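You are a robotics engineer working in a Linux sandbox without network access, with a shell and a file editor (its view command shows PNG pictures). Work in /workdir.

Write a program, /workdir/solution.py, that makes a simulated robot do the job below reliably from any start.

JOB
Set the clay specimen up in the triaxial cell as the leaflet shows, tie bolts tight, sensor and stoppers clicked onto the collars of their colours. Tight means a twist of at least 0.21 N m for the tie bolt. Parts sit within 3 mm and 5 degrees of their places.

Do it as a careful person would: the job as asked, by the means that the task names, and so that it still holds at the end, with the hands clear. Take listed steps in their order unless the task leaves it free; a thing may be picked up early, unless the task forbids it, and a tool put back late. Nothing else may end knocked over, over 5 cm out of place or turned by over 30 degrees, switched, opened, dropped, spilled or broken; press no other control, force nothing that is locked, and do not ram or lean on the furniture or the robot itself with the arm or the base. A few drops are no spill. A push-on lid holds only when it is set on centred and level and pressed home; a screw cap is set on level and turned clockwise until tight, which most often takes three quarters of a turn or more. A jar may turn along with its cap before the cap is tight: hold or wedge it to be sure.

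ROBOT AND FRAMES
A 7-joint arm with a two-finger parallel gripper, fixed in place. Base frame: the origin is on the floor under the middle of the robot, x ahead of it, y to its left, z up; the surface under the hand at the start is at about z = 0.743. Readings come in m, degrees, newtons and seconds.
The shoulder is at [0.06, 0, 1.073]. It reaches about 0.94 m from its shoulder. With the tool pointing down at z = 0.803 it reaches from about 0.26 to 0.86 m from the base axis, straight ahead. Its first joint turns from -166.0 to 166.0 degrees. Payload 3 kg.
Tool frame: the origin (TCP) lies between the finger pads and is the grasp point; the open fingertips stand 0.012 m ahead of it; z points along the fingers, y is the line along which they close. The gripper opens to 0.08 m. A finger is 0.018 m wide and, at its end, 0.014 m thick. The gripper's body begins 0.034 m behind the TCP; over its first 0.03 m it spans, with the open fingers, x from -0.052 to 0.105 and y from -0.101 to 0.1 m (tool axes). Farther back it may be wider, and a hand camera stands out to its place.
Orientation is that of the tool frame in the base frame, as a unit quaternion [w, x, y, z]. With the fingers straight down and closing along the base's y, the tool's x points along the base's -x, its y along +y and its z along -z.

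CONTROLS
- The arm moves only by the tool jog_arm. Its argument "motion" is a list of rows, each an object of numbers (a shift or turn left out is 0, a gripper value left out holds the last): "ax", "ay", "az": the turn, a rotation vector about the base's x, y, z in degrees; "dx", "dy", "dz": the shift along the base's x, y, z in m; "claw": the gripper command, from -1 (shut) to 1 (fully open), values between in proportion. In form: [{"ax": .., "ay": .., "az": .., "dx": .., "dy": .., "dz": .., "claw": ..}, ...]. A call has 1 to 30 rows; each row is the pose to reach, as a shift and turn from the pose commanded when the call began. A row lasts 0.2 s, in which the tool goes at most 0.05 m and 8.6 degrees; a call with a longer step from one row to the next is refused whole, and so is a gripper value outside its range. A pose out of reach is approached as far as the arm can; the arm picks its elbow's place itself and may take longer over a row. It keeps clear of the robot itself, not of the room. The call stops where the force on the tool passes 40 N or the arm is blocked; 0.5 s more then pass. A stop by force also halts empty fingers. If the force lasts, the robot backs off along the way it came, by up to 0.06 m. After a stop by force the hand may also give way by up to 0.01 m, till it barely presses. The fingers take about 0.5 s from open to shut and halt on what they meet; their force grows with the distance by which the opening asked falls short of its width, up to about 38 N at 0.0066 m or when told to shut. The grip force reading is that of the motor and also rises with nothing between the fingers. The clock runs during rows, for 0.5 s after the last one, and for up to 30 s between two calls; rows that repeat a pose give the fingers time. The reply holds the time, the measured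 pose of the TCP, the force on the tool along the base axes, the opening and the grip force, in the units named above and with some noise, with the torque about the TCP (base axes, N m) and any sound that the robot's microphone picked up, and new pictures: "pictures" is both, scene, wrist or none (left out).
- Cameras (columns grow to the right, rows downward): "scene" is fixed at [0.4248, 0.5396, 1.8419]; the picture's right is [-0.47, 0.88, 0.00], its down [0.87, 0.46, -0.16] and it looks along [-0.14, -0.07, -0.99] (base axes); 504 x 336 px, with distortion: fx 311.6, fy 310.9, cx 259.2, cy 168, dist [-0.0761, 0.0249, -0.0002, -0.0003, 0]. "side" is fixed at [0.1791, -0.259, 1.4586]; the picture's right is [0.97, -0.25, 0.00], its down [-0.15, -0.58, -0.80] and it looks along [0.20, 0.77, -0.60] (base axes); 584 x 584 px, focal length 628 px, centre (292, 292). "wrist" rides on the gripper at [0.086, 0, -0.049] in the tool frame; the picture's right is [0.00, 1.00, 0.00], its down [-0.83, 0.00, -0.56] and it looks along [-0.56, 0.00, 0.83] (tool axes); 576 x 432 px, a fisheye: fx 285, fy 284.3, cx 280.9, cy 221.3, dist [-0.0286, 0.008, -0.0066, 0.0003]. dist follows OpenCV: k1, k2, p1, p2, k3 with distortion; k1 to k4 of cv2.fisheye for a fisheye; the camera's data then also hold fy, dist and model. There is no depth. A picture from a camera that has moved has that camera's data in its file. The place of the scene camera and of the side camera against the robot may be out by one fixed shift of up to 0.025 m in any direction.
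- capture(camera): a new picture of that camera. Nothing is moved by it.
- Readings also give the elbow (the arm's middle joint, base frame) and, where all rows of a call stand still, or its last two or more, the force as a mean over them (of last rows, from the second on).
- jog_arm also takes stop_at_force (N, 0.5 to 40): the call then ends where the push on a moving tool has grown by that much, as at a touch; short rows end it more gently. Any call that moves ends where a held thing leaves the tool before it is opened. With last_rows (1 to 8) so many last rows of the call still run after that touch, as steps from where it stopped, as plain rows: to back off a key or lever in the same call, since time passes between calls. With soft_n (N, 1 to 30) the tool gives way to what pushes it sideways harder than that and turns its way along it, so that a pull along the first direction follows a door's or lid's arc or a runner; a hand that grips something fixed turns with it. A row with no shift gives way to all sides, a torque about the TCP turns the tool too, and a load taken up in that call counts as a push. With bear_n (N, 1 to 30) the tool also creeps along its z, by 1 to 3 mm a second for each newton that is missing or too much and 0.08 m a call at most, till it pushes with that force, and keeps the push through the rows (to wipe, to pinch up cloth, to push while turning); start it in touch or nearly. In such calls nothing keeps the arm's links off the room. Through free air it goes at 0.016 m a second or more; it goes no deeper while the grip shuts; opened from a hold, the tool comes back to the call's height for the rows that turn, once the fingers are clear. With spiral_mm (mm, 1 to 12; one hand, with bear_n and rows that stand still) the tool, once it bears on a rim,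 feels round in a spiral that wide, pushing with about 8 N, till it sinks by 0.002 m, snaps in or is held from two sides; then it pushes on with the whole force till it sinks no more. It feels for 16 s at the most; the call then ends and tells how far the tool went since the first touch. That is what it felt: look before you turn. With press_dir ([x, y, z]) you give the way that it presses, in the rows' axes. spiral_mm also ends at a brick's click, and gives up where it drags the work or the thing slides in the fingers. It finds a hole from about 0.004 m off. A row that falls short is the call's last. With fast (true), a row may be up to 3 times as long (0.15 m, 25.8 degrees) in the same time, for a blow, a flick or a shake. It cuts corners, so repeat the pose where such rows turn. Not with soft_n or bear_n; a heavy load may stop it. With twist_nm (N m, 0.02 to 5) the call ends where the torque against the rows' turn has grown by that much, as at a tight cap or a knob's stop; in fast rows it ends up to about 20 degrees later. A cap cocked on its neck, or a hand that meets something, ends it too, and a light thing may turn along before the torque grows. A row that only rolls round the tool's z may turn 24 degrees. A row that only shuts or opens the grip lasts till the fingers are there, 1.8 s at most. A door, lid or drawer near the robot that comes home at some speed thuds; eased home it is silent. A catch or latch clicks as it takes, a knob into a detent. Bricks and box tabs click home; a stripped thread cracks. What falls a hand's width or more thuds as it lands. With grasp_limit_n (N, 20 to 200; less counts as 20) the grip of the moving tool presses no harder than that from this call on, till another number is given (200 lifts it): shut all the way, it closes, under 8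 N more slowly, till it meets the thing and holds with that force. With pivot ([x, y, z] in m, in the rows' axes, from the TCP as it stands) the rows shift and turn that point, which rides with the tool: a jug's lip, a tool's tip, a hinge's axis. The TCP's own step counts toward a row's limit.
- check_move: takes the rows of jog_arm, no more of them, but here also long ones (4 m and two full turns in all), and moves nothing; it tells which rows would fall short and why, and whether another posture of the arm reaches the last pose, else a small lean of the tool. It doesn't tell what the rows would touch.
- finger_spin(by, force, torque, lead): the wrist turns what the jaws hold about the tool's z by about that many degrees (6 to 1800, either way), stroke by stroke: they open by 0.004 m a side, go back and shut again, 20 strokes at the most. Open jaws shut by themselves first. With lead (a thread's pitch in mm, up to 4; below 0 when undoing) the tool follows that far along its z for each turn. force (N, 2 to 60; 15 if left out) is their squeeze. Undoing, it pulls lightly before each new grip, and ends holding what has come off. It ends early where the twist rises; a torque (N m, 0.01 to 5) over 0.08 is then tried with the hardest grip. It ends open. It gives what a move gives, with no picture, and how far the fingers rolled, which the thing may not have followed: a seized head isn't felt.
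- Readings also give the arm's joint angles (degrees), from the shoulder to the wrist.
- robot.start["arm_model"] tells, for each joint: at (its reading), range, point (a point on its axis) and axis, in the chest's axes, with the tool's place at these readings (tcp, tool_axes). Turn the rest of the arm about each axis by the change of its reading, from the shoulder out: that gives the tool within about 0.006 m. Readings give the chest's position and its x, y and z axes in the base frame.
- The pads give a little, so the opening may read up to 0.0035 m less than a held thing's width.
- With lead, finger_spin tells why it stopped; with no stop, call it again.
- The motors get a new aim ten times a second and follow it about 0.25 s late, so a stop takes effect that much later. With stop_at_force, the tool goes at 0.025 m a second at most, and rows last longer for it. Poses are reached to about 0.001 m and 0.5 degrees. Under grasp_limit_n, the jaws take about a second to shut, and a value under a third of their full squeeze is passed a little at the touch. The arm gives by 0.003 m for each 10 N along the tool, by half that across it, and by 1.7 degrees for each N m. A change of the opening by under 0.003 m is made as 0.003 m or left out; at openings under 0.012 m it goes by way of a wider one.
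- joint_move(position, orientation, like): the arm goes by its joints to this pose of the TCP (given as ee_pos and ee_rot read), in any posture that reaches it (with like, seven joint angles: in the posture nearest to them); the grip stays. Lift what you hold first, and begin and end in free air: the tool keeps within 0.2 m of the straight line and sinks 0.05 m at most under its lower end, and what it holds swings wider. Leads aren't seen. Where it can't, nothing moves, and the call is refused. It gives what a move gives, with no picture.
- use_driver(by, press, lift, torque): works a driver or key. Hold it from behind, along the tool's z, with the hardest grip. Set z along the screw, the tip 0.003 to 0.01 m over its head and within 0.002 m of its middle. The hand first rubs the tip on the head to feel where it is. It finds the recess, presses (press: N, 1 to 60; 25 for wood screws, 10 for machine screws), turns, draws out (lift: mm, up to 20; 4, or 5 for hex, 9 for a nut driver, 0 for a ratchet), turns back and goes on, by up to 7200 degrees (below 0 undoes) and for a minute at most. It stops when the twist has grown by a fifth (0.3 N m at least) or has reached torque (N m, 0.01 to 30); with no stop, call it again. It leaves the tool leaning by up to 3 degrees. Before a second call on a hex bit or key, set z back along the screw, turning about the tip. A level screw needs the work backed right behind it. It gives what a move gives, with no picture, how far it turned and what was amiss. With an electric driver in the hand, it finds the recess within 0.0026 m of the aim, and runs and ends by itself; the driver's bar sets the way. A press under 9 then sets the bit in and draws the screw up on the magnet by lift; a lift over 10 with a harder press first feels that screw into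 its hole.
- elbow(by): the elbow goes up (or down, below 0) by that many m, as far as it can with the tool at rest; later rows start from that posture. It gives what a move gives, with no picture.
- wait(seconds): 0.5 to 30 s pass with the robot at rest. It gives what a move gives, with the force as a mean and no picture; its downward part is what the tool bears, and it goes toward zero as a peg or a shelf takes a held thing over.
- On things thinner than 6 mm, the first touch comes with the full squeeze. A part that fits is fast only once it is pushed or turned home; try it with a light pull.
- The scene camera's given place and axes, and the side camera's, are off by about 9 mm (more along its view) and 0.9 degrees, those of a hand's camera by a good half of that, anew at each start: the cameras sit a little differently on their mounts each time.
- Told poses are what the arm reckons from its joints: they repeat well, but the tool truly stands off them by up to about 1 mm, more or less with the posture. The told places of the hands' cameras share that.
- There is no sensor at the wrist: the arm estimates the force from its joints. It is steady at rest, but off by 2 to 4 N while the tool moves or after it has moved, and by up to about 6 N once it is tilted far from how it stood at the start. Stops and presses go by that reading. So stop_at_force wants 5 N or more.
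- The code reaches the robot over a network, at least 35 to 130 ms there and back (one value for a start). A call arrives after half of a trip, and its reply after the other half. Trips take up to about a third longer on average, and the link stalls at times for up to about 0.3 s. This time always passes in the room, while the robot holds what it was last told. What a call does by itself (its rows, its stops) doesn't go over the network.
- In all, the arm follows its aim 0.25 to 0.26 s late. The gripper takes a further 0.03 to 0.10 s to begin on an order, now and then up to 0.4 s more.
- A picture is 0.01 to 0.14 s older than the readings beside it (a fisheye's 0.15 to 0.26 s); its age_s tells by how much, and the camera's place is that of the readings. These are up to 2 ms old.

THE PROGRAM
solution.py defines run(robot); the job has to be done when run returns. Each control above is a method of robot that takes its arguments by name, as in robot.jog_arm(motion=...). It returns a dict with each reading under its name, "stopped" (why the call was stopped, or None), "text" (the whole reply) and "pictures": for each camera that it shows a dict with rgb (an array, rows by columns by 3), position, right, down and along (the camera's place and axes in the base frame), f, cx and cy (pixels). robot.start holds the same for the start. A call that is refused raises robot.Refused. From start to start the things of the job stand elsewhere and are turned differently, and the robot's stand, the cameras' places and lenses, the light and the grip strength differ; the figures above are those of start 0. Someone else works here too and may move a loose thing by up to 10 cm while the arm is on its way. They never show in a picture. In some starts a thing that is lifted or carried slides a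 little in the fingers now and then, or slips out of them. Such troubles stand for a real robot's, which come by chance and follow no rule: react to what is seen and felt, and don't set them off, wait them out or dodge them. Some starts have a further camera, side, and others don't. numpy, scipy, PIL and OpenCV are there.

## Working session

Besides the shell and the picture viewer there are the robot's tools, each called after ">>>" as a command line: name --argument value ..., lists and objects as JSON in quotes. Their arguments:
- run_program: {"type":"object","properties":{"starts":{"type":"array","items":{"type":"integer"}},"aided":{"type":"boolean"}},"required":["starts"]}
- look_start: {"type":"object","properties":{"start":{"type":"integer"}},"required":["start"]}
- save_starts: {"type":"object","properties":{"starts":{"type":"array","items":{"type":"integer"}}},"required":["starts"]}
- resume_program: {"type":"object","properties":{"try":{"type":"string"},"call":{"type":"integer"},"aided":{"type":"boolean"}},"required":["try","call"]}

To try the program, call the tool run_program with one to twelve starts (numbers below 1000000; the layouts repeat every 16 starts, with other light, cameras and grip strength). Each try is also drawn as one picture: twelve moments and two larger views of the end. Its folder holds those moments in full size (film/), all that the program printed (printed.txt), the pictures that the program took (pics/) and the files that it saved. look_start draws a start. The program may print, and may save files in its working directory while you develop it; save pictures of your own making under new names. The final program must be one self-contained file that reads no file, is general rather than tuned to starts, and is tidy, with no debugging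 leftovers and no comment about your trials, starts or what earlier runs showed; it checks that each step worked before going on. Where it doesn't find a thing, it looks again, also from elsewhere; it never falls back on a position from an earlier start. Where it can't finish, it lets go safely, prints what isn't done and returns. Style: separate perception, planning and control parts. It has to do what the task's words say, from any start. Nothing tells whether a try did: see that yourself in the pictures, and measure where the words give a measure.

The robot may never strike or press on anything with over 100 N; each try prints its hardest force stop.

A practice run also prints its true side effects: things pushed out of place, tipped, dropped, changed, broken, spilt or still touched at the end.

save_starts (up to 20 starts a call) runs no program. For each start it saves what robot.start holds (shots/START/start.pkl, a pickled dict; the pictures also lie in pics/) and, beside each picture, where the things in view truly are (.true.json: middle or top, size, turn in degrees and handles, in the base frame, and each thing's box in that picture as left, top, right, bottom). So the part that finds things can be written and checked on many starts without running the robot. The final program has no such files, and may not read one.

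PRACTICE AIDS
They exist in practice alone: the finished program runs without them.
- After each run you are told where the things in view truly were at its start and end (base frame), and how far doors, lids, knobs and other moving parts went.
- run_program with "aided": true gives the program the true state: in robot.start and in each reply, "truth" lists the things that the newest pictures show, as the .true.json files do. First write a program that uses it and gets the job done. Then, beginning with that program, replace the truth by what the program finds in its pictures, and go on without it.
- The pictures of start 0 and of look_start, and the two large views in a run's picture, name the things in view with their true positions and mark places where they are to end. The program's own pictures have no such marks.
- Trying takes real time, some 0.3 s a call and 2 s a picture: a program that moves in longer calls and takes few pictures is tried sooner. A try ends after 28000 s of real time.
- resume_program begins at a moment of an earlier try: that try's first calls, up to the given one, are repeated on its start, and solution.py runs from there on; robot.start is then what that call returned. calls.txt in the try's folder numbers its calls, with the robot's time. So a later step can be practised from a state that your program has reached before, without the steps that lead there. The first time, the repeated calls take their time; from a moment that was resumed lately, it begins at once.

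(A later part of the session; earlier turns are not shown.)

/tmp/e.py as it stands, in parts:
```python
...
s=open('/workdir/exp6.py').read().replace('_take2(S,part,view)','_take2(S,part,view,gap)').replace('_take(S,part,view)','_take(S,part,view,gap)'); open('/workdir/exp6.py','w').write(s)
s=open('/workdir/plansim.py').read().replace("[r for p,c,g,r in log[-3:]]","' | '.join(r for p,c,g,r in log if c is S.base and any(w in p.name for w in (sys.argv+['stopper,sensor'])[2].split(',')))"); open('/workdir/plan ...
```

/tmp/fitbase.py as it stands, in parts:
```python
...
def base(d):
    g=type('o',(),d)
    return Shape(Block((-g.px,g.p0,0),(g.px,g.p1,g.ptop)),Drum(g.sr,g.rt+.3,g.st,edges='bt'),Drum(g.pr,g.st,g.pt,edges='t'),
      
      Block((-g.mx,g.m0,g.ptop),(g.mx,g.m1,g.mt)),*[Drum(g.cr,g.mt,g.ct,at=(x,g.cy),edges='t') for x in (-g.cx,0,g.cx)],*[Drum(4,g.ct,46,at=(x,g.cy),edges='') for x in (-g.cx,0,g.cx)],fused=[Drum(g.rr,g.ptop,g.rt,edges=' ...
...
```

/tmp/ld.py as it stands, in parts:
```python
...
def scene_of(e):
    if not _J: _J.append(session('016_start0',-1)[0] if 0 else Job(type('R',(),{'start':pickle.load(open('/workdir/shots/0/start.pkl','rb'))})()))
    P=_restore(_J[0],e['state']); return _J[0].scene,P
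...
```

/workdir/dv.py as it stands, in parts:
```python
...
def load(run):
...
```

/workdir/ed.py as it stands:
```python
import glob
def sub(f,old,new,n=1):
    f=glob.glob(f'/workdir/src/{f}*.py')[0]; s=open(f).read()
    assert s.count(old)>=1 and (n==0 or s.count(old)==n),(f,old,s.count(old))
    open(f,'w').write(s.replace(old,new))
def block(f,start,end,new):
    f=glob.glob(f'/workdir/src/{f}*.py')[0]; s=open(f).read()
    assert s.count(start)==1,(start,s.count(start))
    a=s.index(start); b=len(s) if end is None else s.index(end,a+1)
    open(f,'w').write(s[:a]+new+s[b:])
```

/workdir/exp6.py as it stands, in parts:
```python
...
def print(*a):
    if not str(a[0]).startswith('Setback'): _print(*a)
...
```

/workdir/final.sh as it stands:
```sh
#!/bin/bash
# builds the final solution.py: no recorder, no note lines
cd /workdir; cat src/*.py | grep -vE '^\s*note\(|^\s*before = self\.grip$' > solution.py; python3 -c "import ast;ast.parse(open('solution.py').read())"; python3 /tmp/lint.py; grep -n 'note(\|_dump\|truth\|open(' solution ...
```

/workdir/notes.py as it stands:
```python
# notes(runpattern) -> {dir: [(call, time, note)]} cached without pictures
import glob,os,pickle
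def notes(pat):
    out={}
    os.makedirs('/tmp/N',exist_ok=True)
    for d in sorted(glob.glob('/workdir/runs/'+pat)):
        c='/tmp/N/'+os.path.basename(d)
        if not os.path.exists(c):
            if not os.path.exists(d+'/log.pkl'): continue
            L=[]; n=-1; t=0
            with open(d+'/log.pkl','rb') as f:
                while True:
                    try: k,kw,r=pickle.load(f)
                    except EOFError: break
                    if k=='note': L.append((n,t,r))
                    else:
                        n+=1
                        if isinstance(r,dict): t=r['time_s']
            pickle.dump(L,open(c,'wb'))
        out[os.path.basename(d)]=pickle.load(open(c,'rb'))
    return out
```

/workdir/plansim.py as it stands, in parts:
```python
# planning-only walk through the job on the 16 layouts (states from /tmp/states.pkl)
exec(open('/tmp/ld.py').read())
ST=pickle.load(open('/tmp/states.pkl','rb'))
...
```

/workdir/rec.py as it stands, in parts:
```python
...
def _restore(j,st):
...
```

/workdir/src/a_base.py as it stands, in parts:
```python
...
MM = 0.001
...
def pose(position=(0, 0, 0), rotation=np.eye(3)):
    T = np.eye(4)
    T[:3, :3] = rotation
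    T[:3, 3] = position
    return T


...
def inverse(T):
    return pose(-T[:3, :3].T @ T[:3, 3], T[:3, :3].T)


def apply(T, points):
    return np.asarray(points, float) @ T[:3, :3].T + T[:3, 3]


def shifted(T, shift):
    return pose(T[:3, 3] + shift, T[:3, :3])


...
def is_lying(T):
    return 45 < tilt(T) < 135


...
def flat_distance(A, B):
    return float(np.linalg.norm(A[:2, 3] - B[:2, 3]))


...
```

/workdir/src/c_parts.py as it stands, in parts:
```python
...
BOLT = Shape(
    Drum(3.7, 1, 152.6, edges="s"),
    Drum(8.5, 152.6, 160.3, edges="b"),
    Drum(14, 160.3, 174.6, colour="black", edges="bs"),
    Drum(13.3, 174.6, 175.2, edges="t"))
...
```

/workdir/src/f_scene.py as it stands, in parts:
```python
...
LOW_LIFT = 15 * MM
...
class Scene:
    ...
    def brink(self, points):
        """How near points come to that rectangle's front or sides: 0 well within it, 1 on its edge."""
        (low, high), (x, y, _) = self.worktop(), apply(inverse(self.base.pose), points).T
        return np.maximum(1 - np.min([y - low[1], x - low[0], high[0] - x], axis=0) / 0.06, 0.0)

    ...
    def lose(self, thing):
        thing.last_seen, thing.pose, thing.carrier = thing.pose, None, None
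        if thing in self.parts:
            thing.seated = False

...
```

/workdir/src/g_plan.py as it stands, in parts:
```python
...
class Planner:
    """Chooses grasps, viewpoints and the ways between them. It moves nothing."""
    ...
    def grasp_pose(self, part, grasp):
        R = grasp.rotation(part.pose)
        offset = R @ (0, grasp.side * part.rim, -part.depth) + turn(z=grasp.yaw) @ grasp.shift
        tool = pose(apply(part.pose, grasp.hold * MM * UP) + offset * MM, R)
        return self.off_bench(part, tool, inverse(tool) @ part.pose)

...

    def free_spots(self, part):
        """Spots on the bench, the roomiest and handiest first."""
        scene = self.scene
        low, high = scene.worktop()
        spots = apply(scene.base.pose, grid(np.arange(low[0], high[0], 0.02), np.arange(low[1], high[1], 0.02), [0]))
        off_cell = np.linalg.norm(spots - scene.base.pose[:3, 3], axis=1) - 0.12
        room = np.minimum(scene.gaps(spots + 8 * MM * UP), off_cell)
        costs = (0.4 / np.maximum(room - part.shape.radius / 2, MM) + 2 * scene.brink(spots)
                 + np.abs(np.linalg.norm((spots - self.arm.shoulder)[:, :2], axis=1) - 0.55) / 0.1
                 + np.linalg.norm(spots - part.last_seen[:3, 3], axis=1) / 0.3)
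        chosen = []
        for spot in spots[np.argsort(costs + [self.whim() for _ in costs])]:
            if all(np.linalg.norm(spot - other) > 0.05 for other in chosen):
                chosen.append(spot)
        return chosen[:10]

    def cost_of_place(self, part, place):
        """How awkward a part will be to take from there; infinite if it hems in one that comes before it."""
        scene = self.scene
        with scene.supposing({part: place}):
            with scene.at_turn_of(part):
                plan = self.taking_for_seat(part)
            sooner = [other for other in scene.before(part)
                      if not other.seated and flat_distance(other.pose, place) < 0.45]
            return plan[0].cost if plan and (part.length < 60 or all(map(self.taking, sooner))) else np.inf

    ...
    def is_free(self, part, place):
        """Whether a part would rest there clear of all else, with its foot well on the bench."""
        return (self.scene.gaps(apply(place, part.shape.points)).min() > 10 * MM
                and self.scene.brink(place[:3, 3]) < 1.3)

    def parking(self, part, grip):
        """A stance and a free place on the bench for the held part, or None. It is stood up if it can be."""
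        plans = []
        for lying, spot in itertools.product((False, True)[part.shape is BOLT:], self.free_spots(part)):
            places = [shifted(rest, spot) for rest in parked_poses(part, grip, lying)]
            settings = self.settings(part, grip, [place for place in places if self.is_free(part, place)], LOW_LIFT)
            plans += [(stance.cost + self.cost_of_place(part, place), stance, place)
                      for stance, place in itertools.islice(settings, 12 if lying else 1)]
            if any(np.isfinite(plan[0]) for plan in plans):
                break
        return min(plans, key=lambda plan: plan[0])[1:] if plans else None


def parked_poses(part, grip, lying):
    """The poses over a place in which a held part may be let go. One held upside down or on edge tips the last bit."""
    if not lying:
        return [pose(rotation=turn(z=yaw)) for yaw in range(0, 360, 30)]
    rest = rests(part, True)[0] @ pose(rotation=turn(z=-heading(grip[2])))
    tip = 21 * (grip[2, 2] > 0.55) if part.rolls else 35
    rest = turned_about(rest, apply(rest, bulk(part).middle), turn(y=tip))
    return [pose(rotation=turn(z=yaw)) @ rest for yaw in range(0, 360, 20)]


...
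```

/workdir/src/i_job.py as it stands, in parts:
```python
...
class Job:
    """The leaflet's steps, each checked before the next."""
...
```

```bash
cd /workdir && cat > /tmp/s2.py <<'E'
exec(open('/tmp/ld.py').read())
from notes import notes
st0=pickle.load(open('/workdir/shots/0/start.pkl','rb'))
src=open('/workdir/src/g_plan.py').read(); a=src.index('    def free_spots'); b=src.index('    def cost_of_place')
import textwrap
def variant(w):
    g=dict(globals()); exec(textwrap.dedent(src[a:b]).replace('axis=1) / 0.3)','axis=1) / %r)'%w),g); return g['free_spots']
cases=[]
for pat in ('029*','030*','037*','047*'):
  for name,N in notes(pat).items():
    for i,(c,t,n) in enumerate(N):
        if n[0]=='step': st=n[3][0]
        if n[0]=='pick': pk=n
        if n[0]=='park' and n[3][0] is not None and st['things'][n[1]][0]: cases.append((name,n[1],st,pk,n[3][0]))
print(len(cases))
for name,pn,st,pk,was in cases[int(sys.argv[1])::2]:
    with open(f'/workdir/runs/{name}/log.pkl','rb') as f: s=pickle.load(f)[2]
    s['pictures']['wrist']['rgb']=cv2.imdecode(s['pictures']['wrist']['rgb'],1)
    j=Job(type('R',(),{'start':s})()); P=_restore(j,st); S=j.scene; part=P[pn]
    g=eval(pk[3][0]); grip=inverse(j.planner.grasp_pose(part,g))@part.pose; fr=apply(inverse(S.base.pose),part.pose[:3,3])[:2]
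    S.lose(part); S.held,S.grip=part,grip; out=[]
    for w in (0.3,0.06):
        Planner.free_spots=variant(w); t=time.process_time(); plan=j.planner.parking(part,grip)
        out.append(plan and '%s d%d cost %.1f %s %ds'%((apply(inverse(S.base.pose),plan[1][:3,3])[:2]/MM).round(),flat_distance(plan[1],part.last_seen)/MM,j.planner.cost_of_place(part,plan[1]),'L' if is_lying(plan[1]) else 'U',time.process_time()-t))
    print(name[:3],name[9:],pn,(fr/MM).round(),*out,sep=' | ',flush=True)
E
(OMP_NUM_THREADS=1 timeout 500 python3 /tmp/s2.py 0 > /tmp/a0.txt 2>&1 & OMP_NUM_THREADS=1 timeout 500 python3 /tmp/s2.py 1 > /tmp/a1.txt 2>&1; wait); cat /tmp/a0.txt /tmp/a1.txt
```

```text
36
029 | 60 | blue stopper | [141. -88.] | [-298. -143.] d442 cost 8.6 L 3s | [131. -93.] d11 cost 11.3 L 2s
029 | 66 | tie bolt 1 | [291.  -0.] | None | None
029 | 66 | pressure sensor | [ 106. -147.] | [-276. -118.] d382 cost 8.4 L 2s | [ 140. -165.] d38 cost 8.2 L 3s
029 | 69 | red stopper | [238. -64.] | [ 284. -171.] d116 cost 7.8 L 4s | [ 253. -133.] d70 cost 7.8 L 3s
030 | 60 | blue stopper | [141. -88.] | [-298. -143.] d442 cost 8.7 L 3s | [131. -93.] d11 cost 11.3 L 2s
030 | 73 | cell wall | [-162.  -59.] | [-185.  -97.] d44 cost 0.5 U 5s | [-185.  -97.] d44 cost 0.5 U 5s
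030 | 73 | red stopper | [ -65. -188.] | [ 253. -162.] d318 cost 7.7 L 5s | [-207. -118.] d158 cost 8.5 L 3s
030 | 74 | blue stopper | [ 216. -109.] | [-265. -117.] d480 cost 8.3 L 3s | [ 215. -131.] d21 cost 8.2 L 4s
030 | 74 | red stopper | [  85. -183.] | [-265. -117.] d356 cost 8.3 L 3s | [ 191. -159.] d108 cost 7.8 L 3s
030 | 76 | blue stopper | [141. -89.] | [-298. -142.] d442 cost 8.6 L 3s | [131. -92.] d10 cost 11.3 L 2s
030 | 77 | blue stopper | [123. -66.] | [-260. -128.] d387 cost 8.4 L 2s | [200. -68.] d77 cost 9.1 L 2s
037 | 97 | cell wall | [-191.   26.] | [292. -94.] d497 cost 0.6 U 8s | [-108. -194.] d235 cost 0.5 U 13s
037 | 99 | blue stopper | [224. -92.] | [ 261. -119.] d45 cost 7.7 L 4s | [ 261. -119.] d45 cost 7.7 L 4s
047 | 117 | red stopper | [238. -62.] | [ 284. -170.] d117 cost 7.8 L 3s | [ 253. -132.] d70 cost 7.8 L 3s
047 | 121 | pressure sensor | [ 408. -107.] | [ 253. -169.] d166 cost 7.7 L 3s | [ 333. -169.] d97 cost 7.8 L 4s
047 | 122 | red stopper | [  86. -183.] | [-265. -118.] d356 cost 8.4 L 2s | [ 191. -160.] d108 cost 7.8 L 3s
047 | 124 | blue stopper | [142. -88.] | [-297. -144.] d442 cost 8.7 L 3s | [132. -94.] d11 cost 11.3 L 2s
047 | 125 | blue stopper | [123. -66.] | [-259. -127.] d387 cost 8.4 L 3s | [201. -67.] d77 cost 9.1 L 2s
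36
029 | 62 | pressure sensor | [241.  17.] | [ 199. -127.] d149 cost 7.7 L 5s | [ 239. -107.] d123 cost 7.7 L 5s
029 | 66 | blue stopper | [ 122. -198.] | [-281. -123.] d409 cost 8.4 L 4s | [ 175. -112.] d101 cost 11.8 L 1s
029 | 69 | pressure sensor | [  31. -193.] | [-215. -160.] d248 cost 8.3 L 3s | [ 162. -198.] d131 cost 7.9 L 3s
029 | 70 | blue stopper | [124.  19.] | [-141. -201.] d343 cost 7.9 L 5s | [-141. -201.] d343 cost 7.9 L 5s
030 | 60 | red stopper | [ -62. -163.] | [-274. -111.] d218 cost 8.8 L 3s | [-202. -135.] d142 cost 7.7 L 3s
030 | 73 | pressure sensor | [ 408. -107.] | [ 253. -169.] d167 cost 7.7 L 4s | [ 333. -169.] d97 cost 7.8 L 5s
030 | 73 | red stopper | [ -65. -188.] | [ 253. -162.] d318 cost 7.7 L 4s | [-207. -118.] d158 cost 8.5 L 3s
030 | 74 | pressure sensor | [ 185. -185.] | [ 189. -166.] d19 cost 7.8 L 4s | [ 209. -186.] d24 cost 7.9 L 4s
030 | 75 | pressure sensor | [285. -82.] | [ 229. -161.] d97 cost 7.8 L 4s | [ 249. -141.] d69 cost 7.8 L 4s
030 | 76 | red stopper | [ -63. -163.] | [-274. -110.] d217 cost 8.8 L 2s | [-202. -135.] d142 cost 7.7 L 3s
030 | 77 | pressure sensor | [ 318. -107.] | [ 261. -139.] d65 cost 7.8 L 3s | [ 261. -139.] d65 cost 7.8 L 3s
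037 | 97 | red stopper | [195. -67.] | [ 227. -160.] d97 cost 7.7 L 3s | [ 227. -160.] d97 cost 7.7 L 3s
047 | 117 | pressure sensor | [  31. -193.] | [-268. -192.] d299 cost 8.4 L 2s | [ 162. -197.] d130 cost 7.9 L 3s
047 | 121 | cell wall | [-162.  -59.] | [-184.  -97.] d44 cost 0.5 U 4s | [-184.  -97.] d44 cost 0.5 U 4s
047 | 121 | red stopper | [ -64. -189.] | [ 254. -162.] d318 cost 7.7 L 4s | [-250. -139.] d192 cost 8.8 L 2s
047 | 123 | pressure sensor | [285. -84.] | [ 228. -161.] d95 cost 7.8 L 4s | [ 268. -141.] d59 cost 7.8 L 4s
047 | 124 | red stopper | [ -62. -163.] | [-274. -112.] d217 cost 8.8 L 2s | [-202. -136.] d142 cost 7.7 L 3s
047 | 126 | blue stopper | [ 179. -129.] | [ 179. -129.] d0 cost 0.6 U 1s | [ 179. -129.] d0 cost 0.6 U 1s
```

```bash
cd /workdir && python3 - <<'E'
from ed import *
sub('g_',"part.last_seen[:3, 3], axis=1) / 0.3)","part.last_seen[:3, 3], axis=1) / 0.08)")
block('g_',"    def parking(self, part, grip):","def parked_poses",'''    def parking_at(self, part, grip, lying, spot):
        """The handiest way to leave the held part at a spot, as (cost, stance, place)."""
        places = [shifted(rest, spot) for rest in parked_poses(part, grip, lying)]
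        settings = self.settings(part, grip, [place for place in places if self.is_free(part, place)], LOW_LIFT)
        way = np.linalg.norm((spot - part.last_seen[:3, 3])[:2]) / 0.1 + self.scene.brink(spot)
        return min(((way + stance.cost + self.cost_of_place(part, place), stance, place)
                    for stance, place in itertools.islice(settings, 12 if lying else 1)),
                   key=lambda plan: plan[0], default=(np.inf, None, None))

    def parking(self, part, grip):
        """A stance and a free place on the bench for the held part, or None. It is stood up if it can be."""
        plans, spots = [], self.free_spots(part)
        for lying in (False, True)[part.shape is BOLT:]:
            for spot in spots:
                if sum(np.isfinite(plan[0]) for plan in plans) < 4:
                    plans.append(self.parking_at(part, grip, lying, spot))
            if any(np.isfinite(plan[0]) for plan in plans):
                break
        plans = [plan for plan in plans if plan[1]]
        return min(plans, key=lambda plan: plan[0])[1:] if plans else None


''')
sub('g_',"return chosen[:10]","return chosen[:14]")
E
sed -i 's/for w in (0.3,0.06)/for w in (0.08,)/' /tmp/s2.py
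(OMP_NUM_THREADS=1 timeout 560 python3 /tmp/s2.py 0 > /tmp/a0.txt 2>&1 & OMP_NUM_THREADS=1 timeout 560 python3 /tmp/s2.py 1 > /tmp/a1.txt 2>&1; wait); cat /tmp/a0.txt /tmp/a1.txt
```

```text
36
029 | 60 | blue stopper | [141. -88.] | [-162. -136.] d306 cost 7.7 L 10s
029 | 66 | tie bolt 1 | [291.  -0.] | None
029 | 66 | pressure sensor | [ 106. -147.] | [ 140. -165.] d38 cost 8.2 L 9s
029 | 69 | red stopper | [238. -64.] | [ 253. -133.] d70 cost 7.8 L 13s
030 | 60 | blue stopper | [141. -88.] | [-162. -136.] d306 cost 7.7 L 10s
030 | 73 | cell wall | [-162.  -59.] | [-185.  -97.] d44 cost 0.5 U 10s
030 | 73 | red stopper | [ -65. -188.] | [-207. -118.] d158 cost 8.5 L 12s
030 | 74 | blue stopper | [ 216. -109.] | [ 215. -131.] d21 cost 8.2 L 11s
030 | 74 | red stopper | [  85. -183.] | [ 191. -159.] d108 cost 7.8 L 12s
030 | 76 | blue stopper | [141. -89.] | [-162. -135.] d306 cost 7.7 L 10s
030 | 77 | blue stopper | [123. -66.] | [ 208. -144.] d115 cost 8.4 L 8s
037 | 97 | cell wall | [-191.   26.] | [-108. -194.] d235 cost 0.5 U 16s
037 | 99 | blue stopper | [224. -92.] | [201. -99.] d24 cost 7.7 L 14s
047 | 117 | red stopper | [238. -62.] | [ 253. -132.] d70 cost 7.8 L 13s
047 | 121 | pressure sensor | [ 408. -107.] | [ 313. -169.] d113 cost 7.8 L 14s
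047 | 122 | red stopper | [  86. -183.] | [ 191. -160.] d108 cost 7.8 L 13s
047 | 124 | blue stopper | [142. -88.] | [-161. -137.] d306 cost 7.7 L 11s
047 | 125 | blue stopper | [123. -66.] | [177. -29.] d65 cost 8.5 L 9s
36
029 | 62 | pressure sensor | [241.  17.] | [ 259. -107.] d125 cost 7.7 L 14s
029 | 66 | blue stopper | [ 122. -198.] | [-168. -116.] d300 cost 8.8 L 12s
029 | 69 | pressure sensor | [  31. -193.] | [ 162. -198.] d131 cost 7.9 L 13s
029 | 70 | blue stopper | [124.  19.] | [-141. -201.] d343 cost 7.9 L 10s
030 | 60 | red stopper | [ -62. -163.] | [-162. -135.] d103 cost 7.7 L 7s
030 | 73 | pressure sensor | [ 408. -107.] | [ 313. -169.] d113 cost 7.8 L 13s
030 | 73 | red stopper | [ -65. -188.] | [-207. -118.] d158 cost 8.5 L 11s
030 | 74 | pressure sensor | [ 185. -185.] | [ 209. -186.] d24 cost 7.9 L 15s
030 | 75 | pressure sensor | [285. -82.] | [ 269. -121.] d42 cost 7.8 L 14s
030 | 76 | red stopper | [ -63. -163.] | [-162. -135.] d103 cost 7.7 L 7s
030 | 77 | pressure sensor | [ 318. -107.] | [ 301. -179.] d73 cost 7.7 L 13s
037 | 97 | red stopper | [195. -67.] | [ 178. -116.] d52 cost 7.9 L 12s
047 | 117 | pressure sensor | [  31. -193.] | [ 162. -197.] d130 cost 7.9 L 11s
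047 | 121 | cell wall | [-162.  -59.] | [-184.  -97.] d44 cost 0.5 U 10s
047 | 121 | red stopper | [ -64. -189.] | [-250. -139.] d192 cost 8.8 L 12s
047 | 123 | pressure sensor | [285. -84.] | [ 268. -121.] d40 cost 7.8 L 13s
047 | 124 | red stopper | [ -62. -163.] | [-162. -136.] d103 cost 7.7 L 8s
047 | 126 | blue stopper | [ 179. -129.] | [ 179. -129.] d0 cost 0.6 U 3s
```

```bash
cd /workdir && ./final.sh && awk 'length>120' solution.py | head; mkdir -p old/v14 && cp src/* old/v14/ && cp solution.py old/v14/solution.final
```

```text
2501 solution.py
```

>>> run_program --starts '[127,128,129,130,131,132,133,134,135,136,137,138]'

```text
start 127: the program ran to its end; ended at 1976 s after 753 calls; force stops 0; side effects: none; picture: runs/048_start127/film.png
truly, at the start (base frame, m): porous disc middle [0.534, 0.404, 0.755], turned 34.0 degrees; clay specimen middle [0.286, 0.407, 0.768], turned 177.0 degrees; porous disc middle [0.576, 0.342, 0.755], turned 34.0 degrees; top platen middle [0.225, 0.669, 0.738], turned -170.0 degrees; cell wall middle [0.301, 0.815, 0.795], turned -146.0 degrees; cell head middle [0.118, 0.768, 0.751], turned -57.0 degrees; loading piston middle [0.778, 0.286, 0.775], turned 81.0 degrees; steel ball middle [0.615, 0.284, 0.763], turned 34.0 degrees; tie bolt middle [0.602, 0.419, 0.828], turned 34.0 degrees; tie bolt middle [0.636, 0.369, 0.828], turned 34.0 degrees; tie bolt middle [0.669, 0.32, 0.828], turned 34.0 degrees; blue stopper middle [0.443, 0.303, 0.741], turned 14.0 degrees; pressure sensor middle [0.339, 0.355, 0.741], turned 81.0 degrees; red stopper middle [0.439, 0.211, 0.741], turned 159.0 degrees; cell base middle [0.403, 0.535, 0.753], turned -55.0 degrees; parts holder middle [0.605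, 0.349, 0.753], turned -56.0 degrees
truly, at the end (base frame, m): porous disc middle [0.421, 0.548, 0.778], turned -115.0 degrees; clay specimen middle [0.421, 0.547, 0.82], turned -120.0 degrees; porous disc middle [0.421, 0.547, 0.861], turned -114.0 degrees; top platen middle [0.421, 0.547, 0.872], turned -118.0 degrees; cell wall middle [0.421, 0.548, 0.826], turned -34.0 degrees; cell head middle [0.422, 0.537, 0.908], turned -175.0 degrees; loading piston middle [0.421, 0.547, 0.924], turned 116.0 degrees; steel ball middle [0.422, 0.548, 0.975], turned 50.0 degrees; tie bolt middle [0.471, 0.583, 0.837], turned 71.0 degrees; tie bolt middle [0.364, 0.573, 0.837], turned -87.0 degrees; tie bolt middle [0.426, 0.486, 0.837], turned 109.0 degrees; blue stopper middle [0.309, 0.529, 0.781], turned -144.0 degrees; pressure sensor middle [0.337, 0.488, 0.788], turned -100.0 degrees; red stopper middle [0.366, 0.448, 0.781], turned 4.0 degrees; cell base middle [0.403, 0.535, 0.753], turned -55.0 degrees
Setback while trying to set the red stopper in: the red stopper had left its place.
The cell is set up.

start 128: the program ran to its end; ended at 1939 s after 726 calls; force stops 0; side effects: none; picture: runs/048_start128/film.png
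truly, at the start (base frame, m): porous disc middle [0.556, 0.432, 0.768], turned 51.0 degrees; clay specimen middle [0.083, 0.642, 0.781], turned 117.0 degrees; porous disc middle [0.614, 0.384, 0.768], turned 51.0 degrees; top platen middle [0.005, 0.747, 0.751], turned 106.0 degrees; cell wall middle [0.208, 0.68, 0.808], turned -30.0 degrees; cell head middle [0.118, 0.816, 0.764], turned -39.0 degrees; loading piston middle [0.384, 0.214, 0.787], turned 72.0 degrees; steel ball middle [0.669, 0.34, 0.775], turned 51.0 degrees; tie bolt middle [0.617, 0.466, 0.841], turned 51.0 degrees; tie bolt middle [0.664, 0.428, 0.841], turned 51.0 degrees; tie bolt middle [0.71, 0.39, 0.841], turned 51.0 degrees; blue stopper middle [0.226, 0.442, 0.754], turned -19.0 degrees; pressure sensor middle [0.316, 0.36, 0.754], turned -45.0 degrees; red stopper middle [0.157, 0.548, 0.754], turned 16.0 degrees; cell base middle [0.35, 0.548, 0.766], turned -50.0 degrees
truly, at the end (base frame, m): porous disc middle [0.367, 0.561, 0.791], turned 79.0 degrees; clay specimen middle [0.367, 0.561, 0.832], turned -83.0 degrees; porous disc middle [0.368, 0.561, 0.873], turned -95.0 degrees; top platen middle [0.367, 0.561, 0.884], turned -173.0 degrees; cell wall middle [0.366, 0.561, 0.839], turned 39.0 degrees; cell head middle [0.374, 0.567, 0.921], turned -50.0 degrees; loading piston middle [0.367, 0.561, 0.937], turned 151.0 degrees; steel ball middle [0.367, 0.563, 0.987], turned -144.0 degrees; tie bolt middle [0.414, 0.6, 0.85], turned -72.0 degrees; tie bolt middle [0.308, 0.582, 0.849], turned -96.0 degrees; tie bolt middle [0.376, 0.5, 0.849], turned 75.0 degrees; blue stopper middle [0.256, 0.534, 0.794], turned -127.0 degrees; pressure sensor middle [0.288, 0.496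, 0.801], turned -107.0 degrees; red stopper middle [0.319, 0.457, 0.794], turned -65.0 degrees; cell base middle [0.35, 0.547, 0.766], turned -50.0 degrees
The cell is set up.

start 129: the program ran to its end; ended at 1962 s after 759 calls; force stops 0; side effects: none; picture: runs/048_start129/film.png
truly, at the start (base frame, m): porous disc middle [0.746, -0.217, 0.757], turned -11.0 degrees; clay specimen middle [0.599, 0.224, 0.77], turned 172.0 degrees; porous disc middle [0.732, -0.291, 0.757], turned -11.0 degrees; top platen middle [0.844, 0.339, 0.74], turned -160.0 degrees; cell wall middle [0.784, 0.209, 0.797], turned 156.0 degrees; cell head middle [0.64, 0.355, 0.753], turned 91.0 degrees; loading piston middle [0.513, -0.183, 0.777], turned 55.0 degrees; steel ball middle [0.718, -0.359, 0.764], turned -11.0 degrees; tie bolt middle [0.805, -0.254, 0.83], turned -11.0 degrees; tie bolt middle [0.794, -0.313, 0.83], turned -11.0 degrees; tie bolt middle [0.782, -0.372, 0.83], turned -11.0 degrees; blue stopper middle [0.54, -0.006, 0.743], turned 63.0 degrees; pressure sensor middle [0.496, -0.266, 0.743], turned 0.0 degrees; red stopper middle [0.661, -0.172, 0.743], turned 151.0 degrees; cell base middle [0.713, 0.025, 0.755], turned -97.0 degrees
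truly, at the end (base frame, m): porous disc middle [0.735, 0.022, 0.78], turned 21.0 degrees; clay specimen middle [0.735, 0.023, 0.821], turned 179.0 degrees; porous disc middle [0.734, 0.022, 0.862], turned -157.0 degrees; top platen middle [0.736, 0.021, 0.874], turned -3.0 degrees; cell wall middle [0.734, 0.022, 0.828], turned 12.0 degrees; cell head middle [0.73, 0.031, 0.91], turned 23.0 degrees; loading piston middle [0.734, 0.022, 0.926], turned 168.0 degrees; steel ball middle [0.735, 0.022, 0.977], turned -59.0 degrees; tie bolt middle [0.796, 0.015, 0.839], turned 110.0 degrees; tie bolt middle [0.71, 0.08, 0.839], turned 47.0 degrees; tie bolt middle [0.697, -0.027, 0.839], turned 72.0 degrees; blue stopper middle [0.639, 0.085, 0.783], turned 143.0 degrees; pressure sensor middle [0.633, 0.036, 0.79], turned -157.0 degrees; red stopper middle [0.627, -0.014, 0.783], turned -101.0 degrees; cell base middle [0.713, 0.025, 0.755], turned -97.0 degrees
The cell is set up.

start 130: the program ran to its end; ended at 2027 s after 772 calls; force stops 0; side effects: none; picture: runs/048_start130/film.png
truly, at the start (base frame, m): porous disc middle [0.672, 0.273, 0.756], turned 8.0 degrees; clay specimen middle [0.393, 0.783, 0.769], turned -135.0 degrees; porous disc middle [0.682, 0.199, 0.756], turned 8.0 degrees; top platen middle [0.375, 0.533, 0.739], turned -112.0 degrees; cell wall middle [0.46, 0.64, 0.796], turned -129.0 degrees; cell head middle [0.254, 0.734, 0.752], turned 23.0 degrees; loading piston middle [0.723, 0.062, 0.786], turned 116.0 degrees; steel ball middle [0.691, 0.129, 0.764], turned 8.0 degrees; tie bolt middle [0.74, 0.257, 0.829], turned 8.0 degrees; tie bolt middle [0.748, 0.197, 0.829], turned 8.0 degrees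; tie bolt middle [0.756, 0.138, 0.829], turned 8.0 degrees; blue stopper middle [0.477, 0.31, 0.742], turned -85.0 degrees; pressure sensor middle [0.536, 0.346, 0.742], turned -151.0 degrees; red stopper middle [0.534, 0.188, 0.742], turned 43.0 degrees
truly, at the end (base frame, m): porous disc middle [0.576, 0.502, 0.779], turned 168.0 degrees; clay specimen middle [0.578, 0.501, 0.82], turned -163.0 degrees; porous disc middle [0.578, 0.5, 0.862], turned -132.0 degrees; top platen middle [0.578, 0.5, 0.873], turned -5.0 degrees; cell wall middle [0.577, 0.501, 0.827], turned -64.0 degrees; cell head middle [0.568, 0.506, 0.909], turned 63.0 degrees; loading piston middle [0.577, 0.501, 0.925], turned -45.0 degrees; steel ball middle [0.578, 0.501, 0.976], turned 46.0 degrees; tie bolt middle [0.629, 0.535, 0.838], turned 121.0 degrees; tie bolt middle [0.522, 0.529, 0.838], turned -50.0 degrees; tie bolt middle [0.58, 0.439, 0.838], turned 34.0 degrees; blue stopper middle [0.464, 0.488, 0.782], turned -166.0 degrees; pressure sensor middle [0.492, 0.446, 0.789], turned -129.0 degrees; red stopper middle [0.519, 0.404, 0.782], turned -72.0 degrees; cell base middle [0.559, 0.489, 0.754], turned -57.0 degrees
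The cell is set up.

start 131: the program ran to its end; ended at 2049 s after 765 calls; force stops 0; side effects: none; picture: runs/048_start131/film.png
truly, at the start (base frame, m): porous disc middle [0.565, 0.464, 0.771], turned 40.0 degrees; clay specimen middle [0.274, 0.433, 0.783], turned 114.0 degrees; porous disc middle [0.613, 0.407, 0.771], turned 40.0 degrees; top platen middle [0.203, 0.649, 0.753], turned -148.0 degrees; cell wall middle [0.265, 0.731, 0.81], turned -135.0 degrees; cell head middle [0.114, 0.84, 0.766], turned -143.0 degrees; loading piston middle [0.428, 0.413, 0.79], turned 75.0 degrees; steel ball middle [0.658, 0.353, 0.778], turned 40.0 degrees; tie bolt middle [0.631, 0.487, 0.844], turned 40.0 degrees; tie bolt middle [0.67, 0.441, 0.844], turned 40.0 degrees; tie bolt middle [0.708, 0.395, 0.844], turned 40.0 degrees; blue stopper middle [0.455, 0.342, 0.756], turned 55.0 degrees; pressure sensor middle [0.362, 0.311, 0.756], turned 167.0 degrees; red stopper middle [0.481, 0.204, 0.756], turned 83.0 degrees; cell base middle [0.362, 0.569, 0.768], turned -47.0 degrees; parts holder middle [0.641, 0.417, 0.768], turned -50.0 degrees
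truly, at the end (base frame, m): porous disc middle [0.378, 0.585, 0.794], turned 133.0 degrees; clay specimen middle [0.378, 0.583, 0.835], turned 127.0 degrees; porous disc middle [0.376, 0.582, 0.876], turned -105.0 degrees; top platen middle [0.377, 0.583, 0.887], turned 26.0 degrees; cell wall middle [0.378, 0.583, 0.841], turned 176.0 degrees; cell head middle [0.38, 0.574, 0.923], turned -166.0 degrees; loading piston middle [0.377, 0.584, 0.939], turned -176.0 degrees; steel ball middle [0.377, 0.584, 0.99], turned -162.0 degrees; tie bolt middle [0.422, 0.626, 0.852], turned 70.0 degrees; tie bolt middle [0.318, 0.601, 0.852], turned 42.0 degrees; tie bolt middle [0.392, 0.523, 0.852], turned 126.0 degrees; blue stopper middle [0.269, 0.55, 0.797], turned -106.0 degrees; pressure sensor middle [0.303, 0.513, 0.804], turned -103.0 degrees; red stopper middle [0.338, 0.477, 0.797], turned -62.0 degrees; cell base middle [0.362, 0.569, 0.768], turned -47.0 degrees
Setback while trying to set the pressure sensor in: the pressure sensor slipped out of the fingers.
The cell is set up.

start 132: the program ran to its end; ended at 1810 s after 697 calls; force stops 0; side effects: none; picture: runs/048_start132/film.png
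truly, at the start (base frame, m): porous disc middle [0.591, 0.495, 0.765], turned 46.0 degrees; clay specimen middle [0.194, 0.739, 0.777], turned 139.0 degrees; porous disc middle [0.645, 0.443, 0.765], turned 46.0 degrees; top platen middle [0.379, 0.42, 0.747], turned 32.0 degrees; cell wall middle [0.311, 0.785, 0.804], turned 59.0 degrees; cell head middle [0.028, 0.827, 0.76], turned 133.0 degrees; loading piston middle [0.473, 0.471, 0.784], turned -1.0 degrees; steel ball middle [0.696, 0.394, 0.772], turned 46.0 degrees; tie bolt middle [0.655, 0.525, 0.838], turned 46.0 degrees; tie bolt middle [0.698, 0.483, 0.838], turned 46.0 degrees; tie bolt middle [0.741, 0.441, 0.838], turned 46.0 degrees; blue stopper middle [0.476, 0.539, 0.75], turned 113.0 degrees; pressure sensor middle [0.462, 0.33, 0.75], turned 118.0 degrees; red stopper middle [0.326, 0.503, 0.75], turned 0.0 degrees
truly, at the end (base frame, m): porous disc middle [0.412, 0.657, 0.788], turned 89.0 degrees; clay specimen middle [0.412, 0.657, 0.829], turned -160.0 degrees; porous disc middle [0.413, 0.658, 0.87], turned 76.0 degrees; top platen middle [0.412, 0.657, 0.881], turned 91.0 degrees; cell wall middle [0.412, 0.656, 0.835], turned 45.0 degrees; cell head middle [0.402, 0.659, 0.917], turned 75.0 degrees; loading piston middle [0.412, 0.657, 0.933], turned 76.0 degrees; steel ball middle [0.412, 0.658, 0.984], turned -155.0 degrees; tie bolt middle [0.455, 0.701, 0.846], turned 40.0 degrees; tie bolt middle [0.352, 0.672, 0.846], turned 102.0 degrees; tie bolt middle [0.428, 0.597, 0.846], turned 87.0 degrees; blue stopper middle [0.304, 0.619, 0.791], turned -134.0 degrees; pressure sensor middle [0.34, 0.584, 0.798], turned -90.0 degrees; red stopper middle [0.375, 0.549, 0.791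], turned -74.0 degrees; cell base middle [0.396, 0.641, 0.762], turned -45.0 degrees
The cell is set up.

start 133: the program ran to its end; ended at 2010 s after 761 calls; force stops 0; side effects: none; picture: runs/048_start133/film.png
truly, at the start (base frame, m): porous disc middle [0.45, 0.587, 0.763], turned 60.0 degrees; clay specimen middle [-0.118, 0.62, 0.775], turned -64.0 degrees; porous disc middle [0.515, 0.55, 0.763], turned 60.0 degrees; top platen middle [0.007, 0.563, 0.745], turned 133.0 degrees; cell wall middle [0.117, 0.748, 0.802], turned 145.0 degrees; cell head middle [-0.046, 0.772, 0.758], turned -50.0 degrees; loading piston middle [0.253, 0.366, 0.782], turned 62.0 degrees; steel ball middle [0.576, 0.515, 0.77], turned 60.0 degrees; tie bolt middle [0.504, 0.631, 0.836], turned 60.0 degrees; tie bolt middle [0.556, 0.601, 0.836], turned 60.0 degrees; tie bolt middle [0.608, 0.572, 0.836], turned 60.0 degrees; blue stopper middle [0.47, 0.344, 0.748], turned 55.0 degrees; pressure sensor middle [0.182, 0.475, 0.748], turned -158.0 degrees; red stopper middle [0.405, 0.484, 0.748], turned -100.0 degrees
truly, at the end (base frame, m): porous disc middle [0.234, 0.646, 0.786], turned 119.0 degrees; clay specimen middle [0.236, 0.645, 0.827], turned -37.0 degrees; porous disc middle [0.236, 0.645, 0.868], turned 90.0 degrees; top platen middle [0.236, 0.645, 0.879], turned -123.0 degrees; cell wall middle [0.234, 0.644, 0.833], turned -51.0 degrees; cell head middle [0.24, 0.653, 0.915], turned -33.0 degrees; loading piston middle [0.235, 0.645, 0.931], turned -98.0 degrees; steel ball middle [0.235, 0.645, 0.982], turned -109.0 degrees; tie bolt middle [0.267, 0.697, 0.844], turned -73.0 degrees; tie bolt middle [0.172, 0.647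, 0.844], turned 20.0 degrees; tie bolt middle [0.263, 0.59, 0.844], turned 109.0 degrees; blue stopper middle [0.137, 0.585, 0.789], turned -107.0 degrees; pressure sensor middle [0.18, 0.558, 0.796], turned -76.0 degrees; red stopper middle [0.222, 0.532, 0.789], turned -36.0 degrees; cell base middle [0.222, 0.626, 0.76], turned -32.0 degrees
The cell is set up.

start 134: the program ran to its end; ended at 1972 s after 733 calls; force stops 0; side effects: none; picture: runs/048_start134/film.png
truly, at the start (base frame, m): porous disc middle [0.505, -0.443, 0.774], turned -33.0 degrees; clay specimen middle [0.412, -0.318, 0.787], turned 30.0 degrees; porous disc middle [0.464, -0.506, 0.774], turned -33.0 degrees; top platen middle [0.744, 0.105, 0.757], turned -164.0 degrees; cell wall middle [0.925, 0.019, 0.814], turned 49.0 degrees; cell head middle [0.72, -0.064, 0.77], turned -92.0 degrees; loading piston middle [0.38, -0.382, 0.793], turned -47.0 degrees; steel ball middle [0.426, -0.565, 0.781], turned -33.0 degrees; tie bolt middle [0.546, -0.5, 0.847], turned -33.0 degrees; tie bolt middle [0.513, -0.55, 0.847], turned -33.0 degrees; tie bolt middle [0.481, -0.6, 0.847], turned -33.0 degrees; blue stopper middle [0.576, -0.351, 0.76], turned -49.0 degrees; pressure sensor middle [0.438, -0.196, 0.76], turned 24.0 degrees; red stopper middle [0.49, -0.132, 0.76], turned 19.0 degrees
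truly, at the end (base frame, m): porous disc middle [0.639, -0.25, 0.797], turned 162.0 degrees; clay specimen middle [0.64, -0.25, 0.838], turned -169.0 degrees; porous disc middle [0.64, -0.25, 0.879], turned 146.0 degrees; top platen middle [0.64, -0.25, 0.89], turned -137.0 degrees; cell wall middle [0.639, -0.251, 0.845], turned 2.0 degrees; cell head middle [0.647, -0.255, 0.927], turned -123.0 degrees; loading piston middle [0.639, -0.25, 0.943], turned 130.0 degrees; steel ball middle [0.639, -0.251, 0.993], turned -9.0 degrees; tie bolt middle [0.691, -0.284, 0.856], turned 152.0 degrees; tie bolt middle [0.642, -0.188, 0.856], turned -169.0 degrees; tie bolt middle [0.584, -0.279, 0.856], turned 53.0 degrees; blue stopper middle [0.58, -0.153, 0.8], turned 98.0 degrees; pressure sensor middle [0.553, -0.195, 0.807], turned 178.0 degrees; red stopper middle [0.526, -0.237, 0.8], turned -137.0 degrees; cell base middle [0.621, -0.239, 0.772], turned -123.0 degrees
The cell is set up.

start 135: the program ran to its end; ended at 1936 s after 737 calls; force stops 0; side effects: none; picture: runs/048_start135/film.png
truly, at the start (base frame, m): porous disc middle [0.567, 0.302, 0.759], turned 37.0 degrees; clay specimen middle [0.208, 0.571, 0.772], turned 5.0 degrees; porous disc middle [0.613, 0.243, 0.759], turned 37.0 degrees; top platen middle [0.437, 0.287, 0.742], turned 47.0 degrees; cell wall middle [0.395, 0.682, 0.799], turned 123.0 degrees; cell head middle [0.237, 0.749, 0.755], turned 39.0 degrees; loading piston middle [0.806, 0.312, 0.778], turned 73.0 degrees; steel ball middle [0.655, 0.187, 0.766], turned 37.0 degrees; tie bolt middle [0.634, 0.322, 0.832], turned 37.0 degrees; tie bolt middle [0.671, 0.274, 0.832], turned 38.0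 degrees; tie bolt middle [0.707, 0.227, 0.832], turned 37.0 degrees; blue stopper middle [0.294, 0.372, 0.745], turned 13.0 degrees; pressure sensor middle [0.474, 0.112, 0.745], turned -175.0 degrees; red stopper middle [0.444, 0.181, 0.745], turned -34.0 degrees; cell base middle [0.428, 0.483, 0.757], turned -57.0 degrees; parts holder middle [0.641, 0.252, 0.756], turned -53.0 degrees
truly, at the end (base frame, m): porous disc middle [0.446, 0.495, 0.782], turned -117.0 degrees; clay specimen middle [0.447, 0.496, 0.823], turned 60.0 degrees; porous disc middle [0.447, 0.496, 0.864], turned 66.0 degrees; top platen middle [0.446, 0.496, 0.876], turned -59.0 degrees; cell wall middle [0.447, 0.495, 0.83], turned -100.0 degrees; cell head middle [0.447, 0.485, 0.912], turned -177.0 degrees; loading piston middle [0.446, 0.495, 0.928], turned -135.0 degrees; steel ball middle [0.447, 0.496, 0.979], turned 35.0 degrees; tie bolt middle [0.499, 0.528, 0.841], turned 24.0 degrees; tie bolt middle [0.391, 0.523, 0.841], turned -97.0 degrees; tie bolt middle [0.449, 0.433, 0.841], turned 138.0 degrees; blue stopper middle [0.333, 0.482, 0.785], turned -148.0 degrees; pressure sensor middle [0.36, 0.44, 0.792], turned -102.0 degrees; red stopper middle [0.387, 0.397, 0.785], turned -88.0 degrees; cell base middle [0.428, 0.483, 0.757], turned -57.0 degrees
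Setback while trying to set the top platen in: the top platen slipped out of the fingers.
The cell is set up.

start 136: the program ran to its end; ended at 2010 s after 767 calls; force stops 1, the hardest at 40 N; side effects: none; picture: runs/048_start136/film.png
truly, at the start (base frame, m): porous disc middle [0.58, 0.484, 0.762], turned 43.0 degrees; clay specimen middle [0.155, 0.564, 0.775], turned -145.0 degrees; porous disc middle [0.631, 0.428, 0.762], turned 43.0 degrees; top platen middle [0.109, 0.62, 0.745], turned 157.0 degrees; cell wall middle [0.233, 0.684, 0.802], turned -78.0 degrees; cell head middle [0.105, 0.83, 0.758], turned 17.0 degrees; loading piston middle [0.26, 0.467, 0.781], turned 43.0 degrees; steel ball middle [0.678, 0.377, 0.769], turned 43.0 degrees; tie bolt middle [0.645, 0.509, 0.835], turned 43.0 degrees; tie bolt middle [0.686, 0.465, 0.835], turned 43.0 degrees; tie bolt middle [0.726, 0.421, 0.835], turned 43.0 degrees; blue stopper middle [0.478, 0.238, 0.748], turned -6.0 degrees; pressure sensor middle [0.392, 0.294, 0.748], turned -169.0 degrees; red stopper middle [0.377, 0.418, 0.748], turned 95.0 degrees; cell base middle [0.356, 0.571, 0.76], turned -50.0 degrees
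truly, at the end (base frame, m): porous disc middle [0.373, 0.584, 0.785], turned -171.0 degrees; clay specimen middle [0.372, 0.584, 0.826], turned -93.0 degrees; porous disc middle [0.373, 0.585, 0.867], turned -111.0 degrees; top platen middle [0.372, 0.585, 0.878], turned 19.0 degrees; cell wall middle [0.372, 0.583, 0.833], turned 66.0 degrees; cell head middle [0.38, 0.589, 0.915], turned -51.0 degrees; loading piston middle [0.372, 0.584, 0.931], turned 28.0 degrees; steel ball middle [0.372, 0.584, 0.981], turned 54.0 degrees; tie bolt middle [0.42, 0.623, 0.844], turned -88.0 degrees; tie bolt middle [0.314, 0.605, 0.843], turned 23.0 degrees; tie bolt middle [0.382, 0.522, 0.843], turned 57.0 degrees; blue stopper middle [0.262, 0.558, 0.788], turned -125.0 degrees; pressure sensor middle [0.293, 0.519, 0.795], turned -96.0 degrees; red stopper middle [0.325, 0.48, 0.788], turned -100.0 degrees; cell base middle [0.356, 0.57, 0.76], turned -51.0 degrees
Setback while trying to set the top platen in: the top platen slipped out of the fingers.
Setback while trying to set the red stopper in: the red stopper slipped out of the fingers.
The cell is set up.

start 137: the program ran to its end; ended at 2335 s after 887 calls; force stops 0; side effects: none; picture: runs/048_start137/film.png
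truly, at the start (base frame, m): porous disc middle [0.625, 0.519, 0.775], turned 20.0 degrees; clay specimen middle [0.322, 0.778, 0.788], turned -51.0 degrees; porous disc middle [0.651, 0.449, 0.775], turned 20.0 degrees; top platen middle [0.106, 0.636, 0.758], turned 151.0 degrees; cell wall middle [0.246, 0.691, 0.815], turned 43.0 degrees; cell head middle [0.153, 0.834, 0.771], turned -13.0 degrees; loading piston middle [0.545, 0.592, 0.794], turned 21.0 degrees; steel ball middle [0.676, 0.383, 0.782], turned 20.0 degrees; tie bolt middle [0.695, 0.518, 0.848], turned 20.0 degrees; tie bolt middle [0.716, 0.462, 0.848], turned 20.0 degrees; tie bolt middle [0.737, 0.406, 0.848], turned 20.0 degrees; blue stopper middle [0.443, 0.34, 0.761], turned -146.0 degrees; pressure sensor middle [0.614, 0.277, 0.761], turned -97.0 degrees; red stopper middle [0.214, 0.513, 0.761], turned 66.0 degrees
truly, at the end (base frame, m): porous disc middle [0.402, 0.617, 0.798], turned 148.0 degrees; clay specimen middle [0.402, 0.617, 0.839], turned 114.0 degrees; porous disc middle [0.401, 0.616, 0.88], turned -121.0 degrees; top platen middle [0.402, 0.615, 0.891], turned 1.0 degrees; cell wall middle [0.402, 0.617, 0.846], turned 99.0 degrees; cell head middle [0.409, 0.623, 0.928], turned -46.0 degrees; loading piston middle [0.402, 0.617, 0.944], turned -39.0 degrees; steel ball middle [0.402, 0.618, 0.994], turned 53.0 degrees; tie bolt middle [0.446, 0.66, 0.857], turned 24.0 degrees; tie bolt middle [0.342, 0.633, 0.856], turned 118.0 degrees; tie bolt middle [0.417, 0.556, 0.856], turned 51.0 degrees; blue stopper middle [0.293, 0.581, 0.801], turned -105.0 degrees; pressure sensor middle [0.328, 0.545, 0.808], turned -101.0 degrees; red stopper middle [0.363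, 0.509, 0.801], turned -71.0 degrees; cell base middle [0.386, 0.601, 0.773], turned -46.0 degrees
Setback while trying to set the tie bolt 2 in: the tie bolt 2 does not sit right.
Setback while trying to set the tie bolt 2 in: the tie bolt 2 does not sit right.
The cell is set up.

start 138: the program ran to its end; ended at 2332 s after 975 calls; force stops 0; side effects: none; picture: runs/048_start138/film.png
truly, at the start (base frame, m): porous disc middle [0.628, -0.214, 0.775], turned -29.0 degrees; clay specimen middle [0.586, 0.099, 0.788], turned 26.0 degrees; porous disc middle [0.592, -0.28, 0.775], turned -29.0 degrees; top platen middle [0.668, 0.233, 0.758], turned 82.0 degrees; cell wall middle [0.808, 0.135, 0.815], turned 78.0 degrees; cell head middle [0.873, 0.279, 0.771], turned -126.0 degrees; loading piston middle [0.502, -0.283, 0.794], turned 90.0 degrees; steel ball middle [0.558, -0.341, 0.782], turned -29.0 degrees; tie bolt middle [0.673, -0.268, 0.848], turned -29.0 degrees; tie bolt middle [0.643, -0.32, 0.848], turned -29.0 degrees; tie bolt middle [0.615, -0.373, 0.848], turned -29.0 degrees; blue stopper middle [0.526, -0.204, 0.761], turned 174.0 degrees; pressure sensor middle [0.452, -0.111, 0.761], turned -78.0 degrees; red stopper middle [0.528, -0.048, 0.761], turned -169.0 degrees
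truly, at the end (base frame, m): porous disc middle [0.711, -0.07, 0.798], turned -179.0 degrees; clay specimen middle [0.711, -0.069, 0.839], turned -6.0 degrees; porous disc middle [0.711, -0.07, 0.88], turned 173.0 degrees; top platen middle [0.712, -0.07, 0.891], turned -144.0 degrees; cell wall middle [0.711, -0.07, 0.846], turned -162.0 degrees; cell head middle [0.711, -0.061, 0.928], turned -1.0 degrees; loading piston middle [0.711, -0.071, 0.944], turned -151.0 degrees; steel ball middle [0.711, -0.071, 0.994], turned 84.0 degrees; tie bolt middle [0.764, -0.102, 0.857], turned -31.0 degrees; tie bolt middle [0.711, -0.009, 0.857], turned 28.0 degrees; tie bolt middle [0.657, -0.101, 0.857], turned -9.0 degrees; blue stopper middle [0.648, 0.024, 0.801], turned 147.0 degrees; pressure sensor middle [0.623, -0.019, 0.808], turned -165.0 degrees; red stopper middle [0.598, -0.062, 0.801], turned -42.0 degrees; cell base middle [0.692, -0.06, 0.773], turned -121.0 degrees
Setback while trying to set the red stopper in: the red stopper did not go down.
Setback while trying to check the cell: the red stopper did not go down.
The cell is set up.
```

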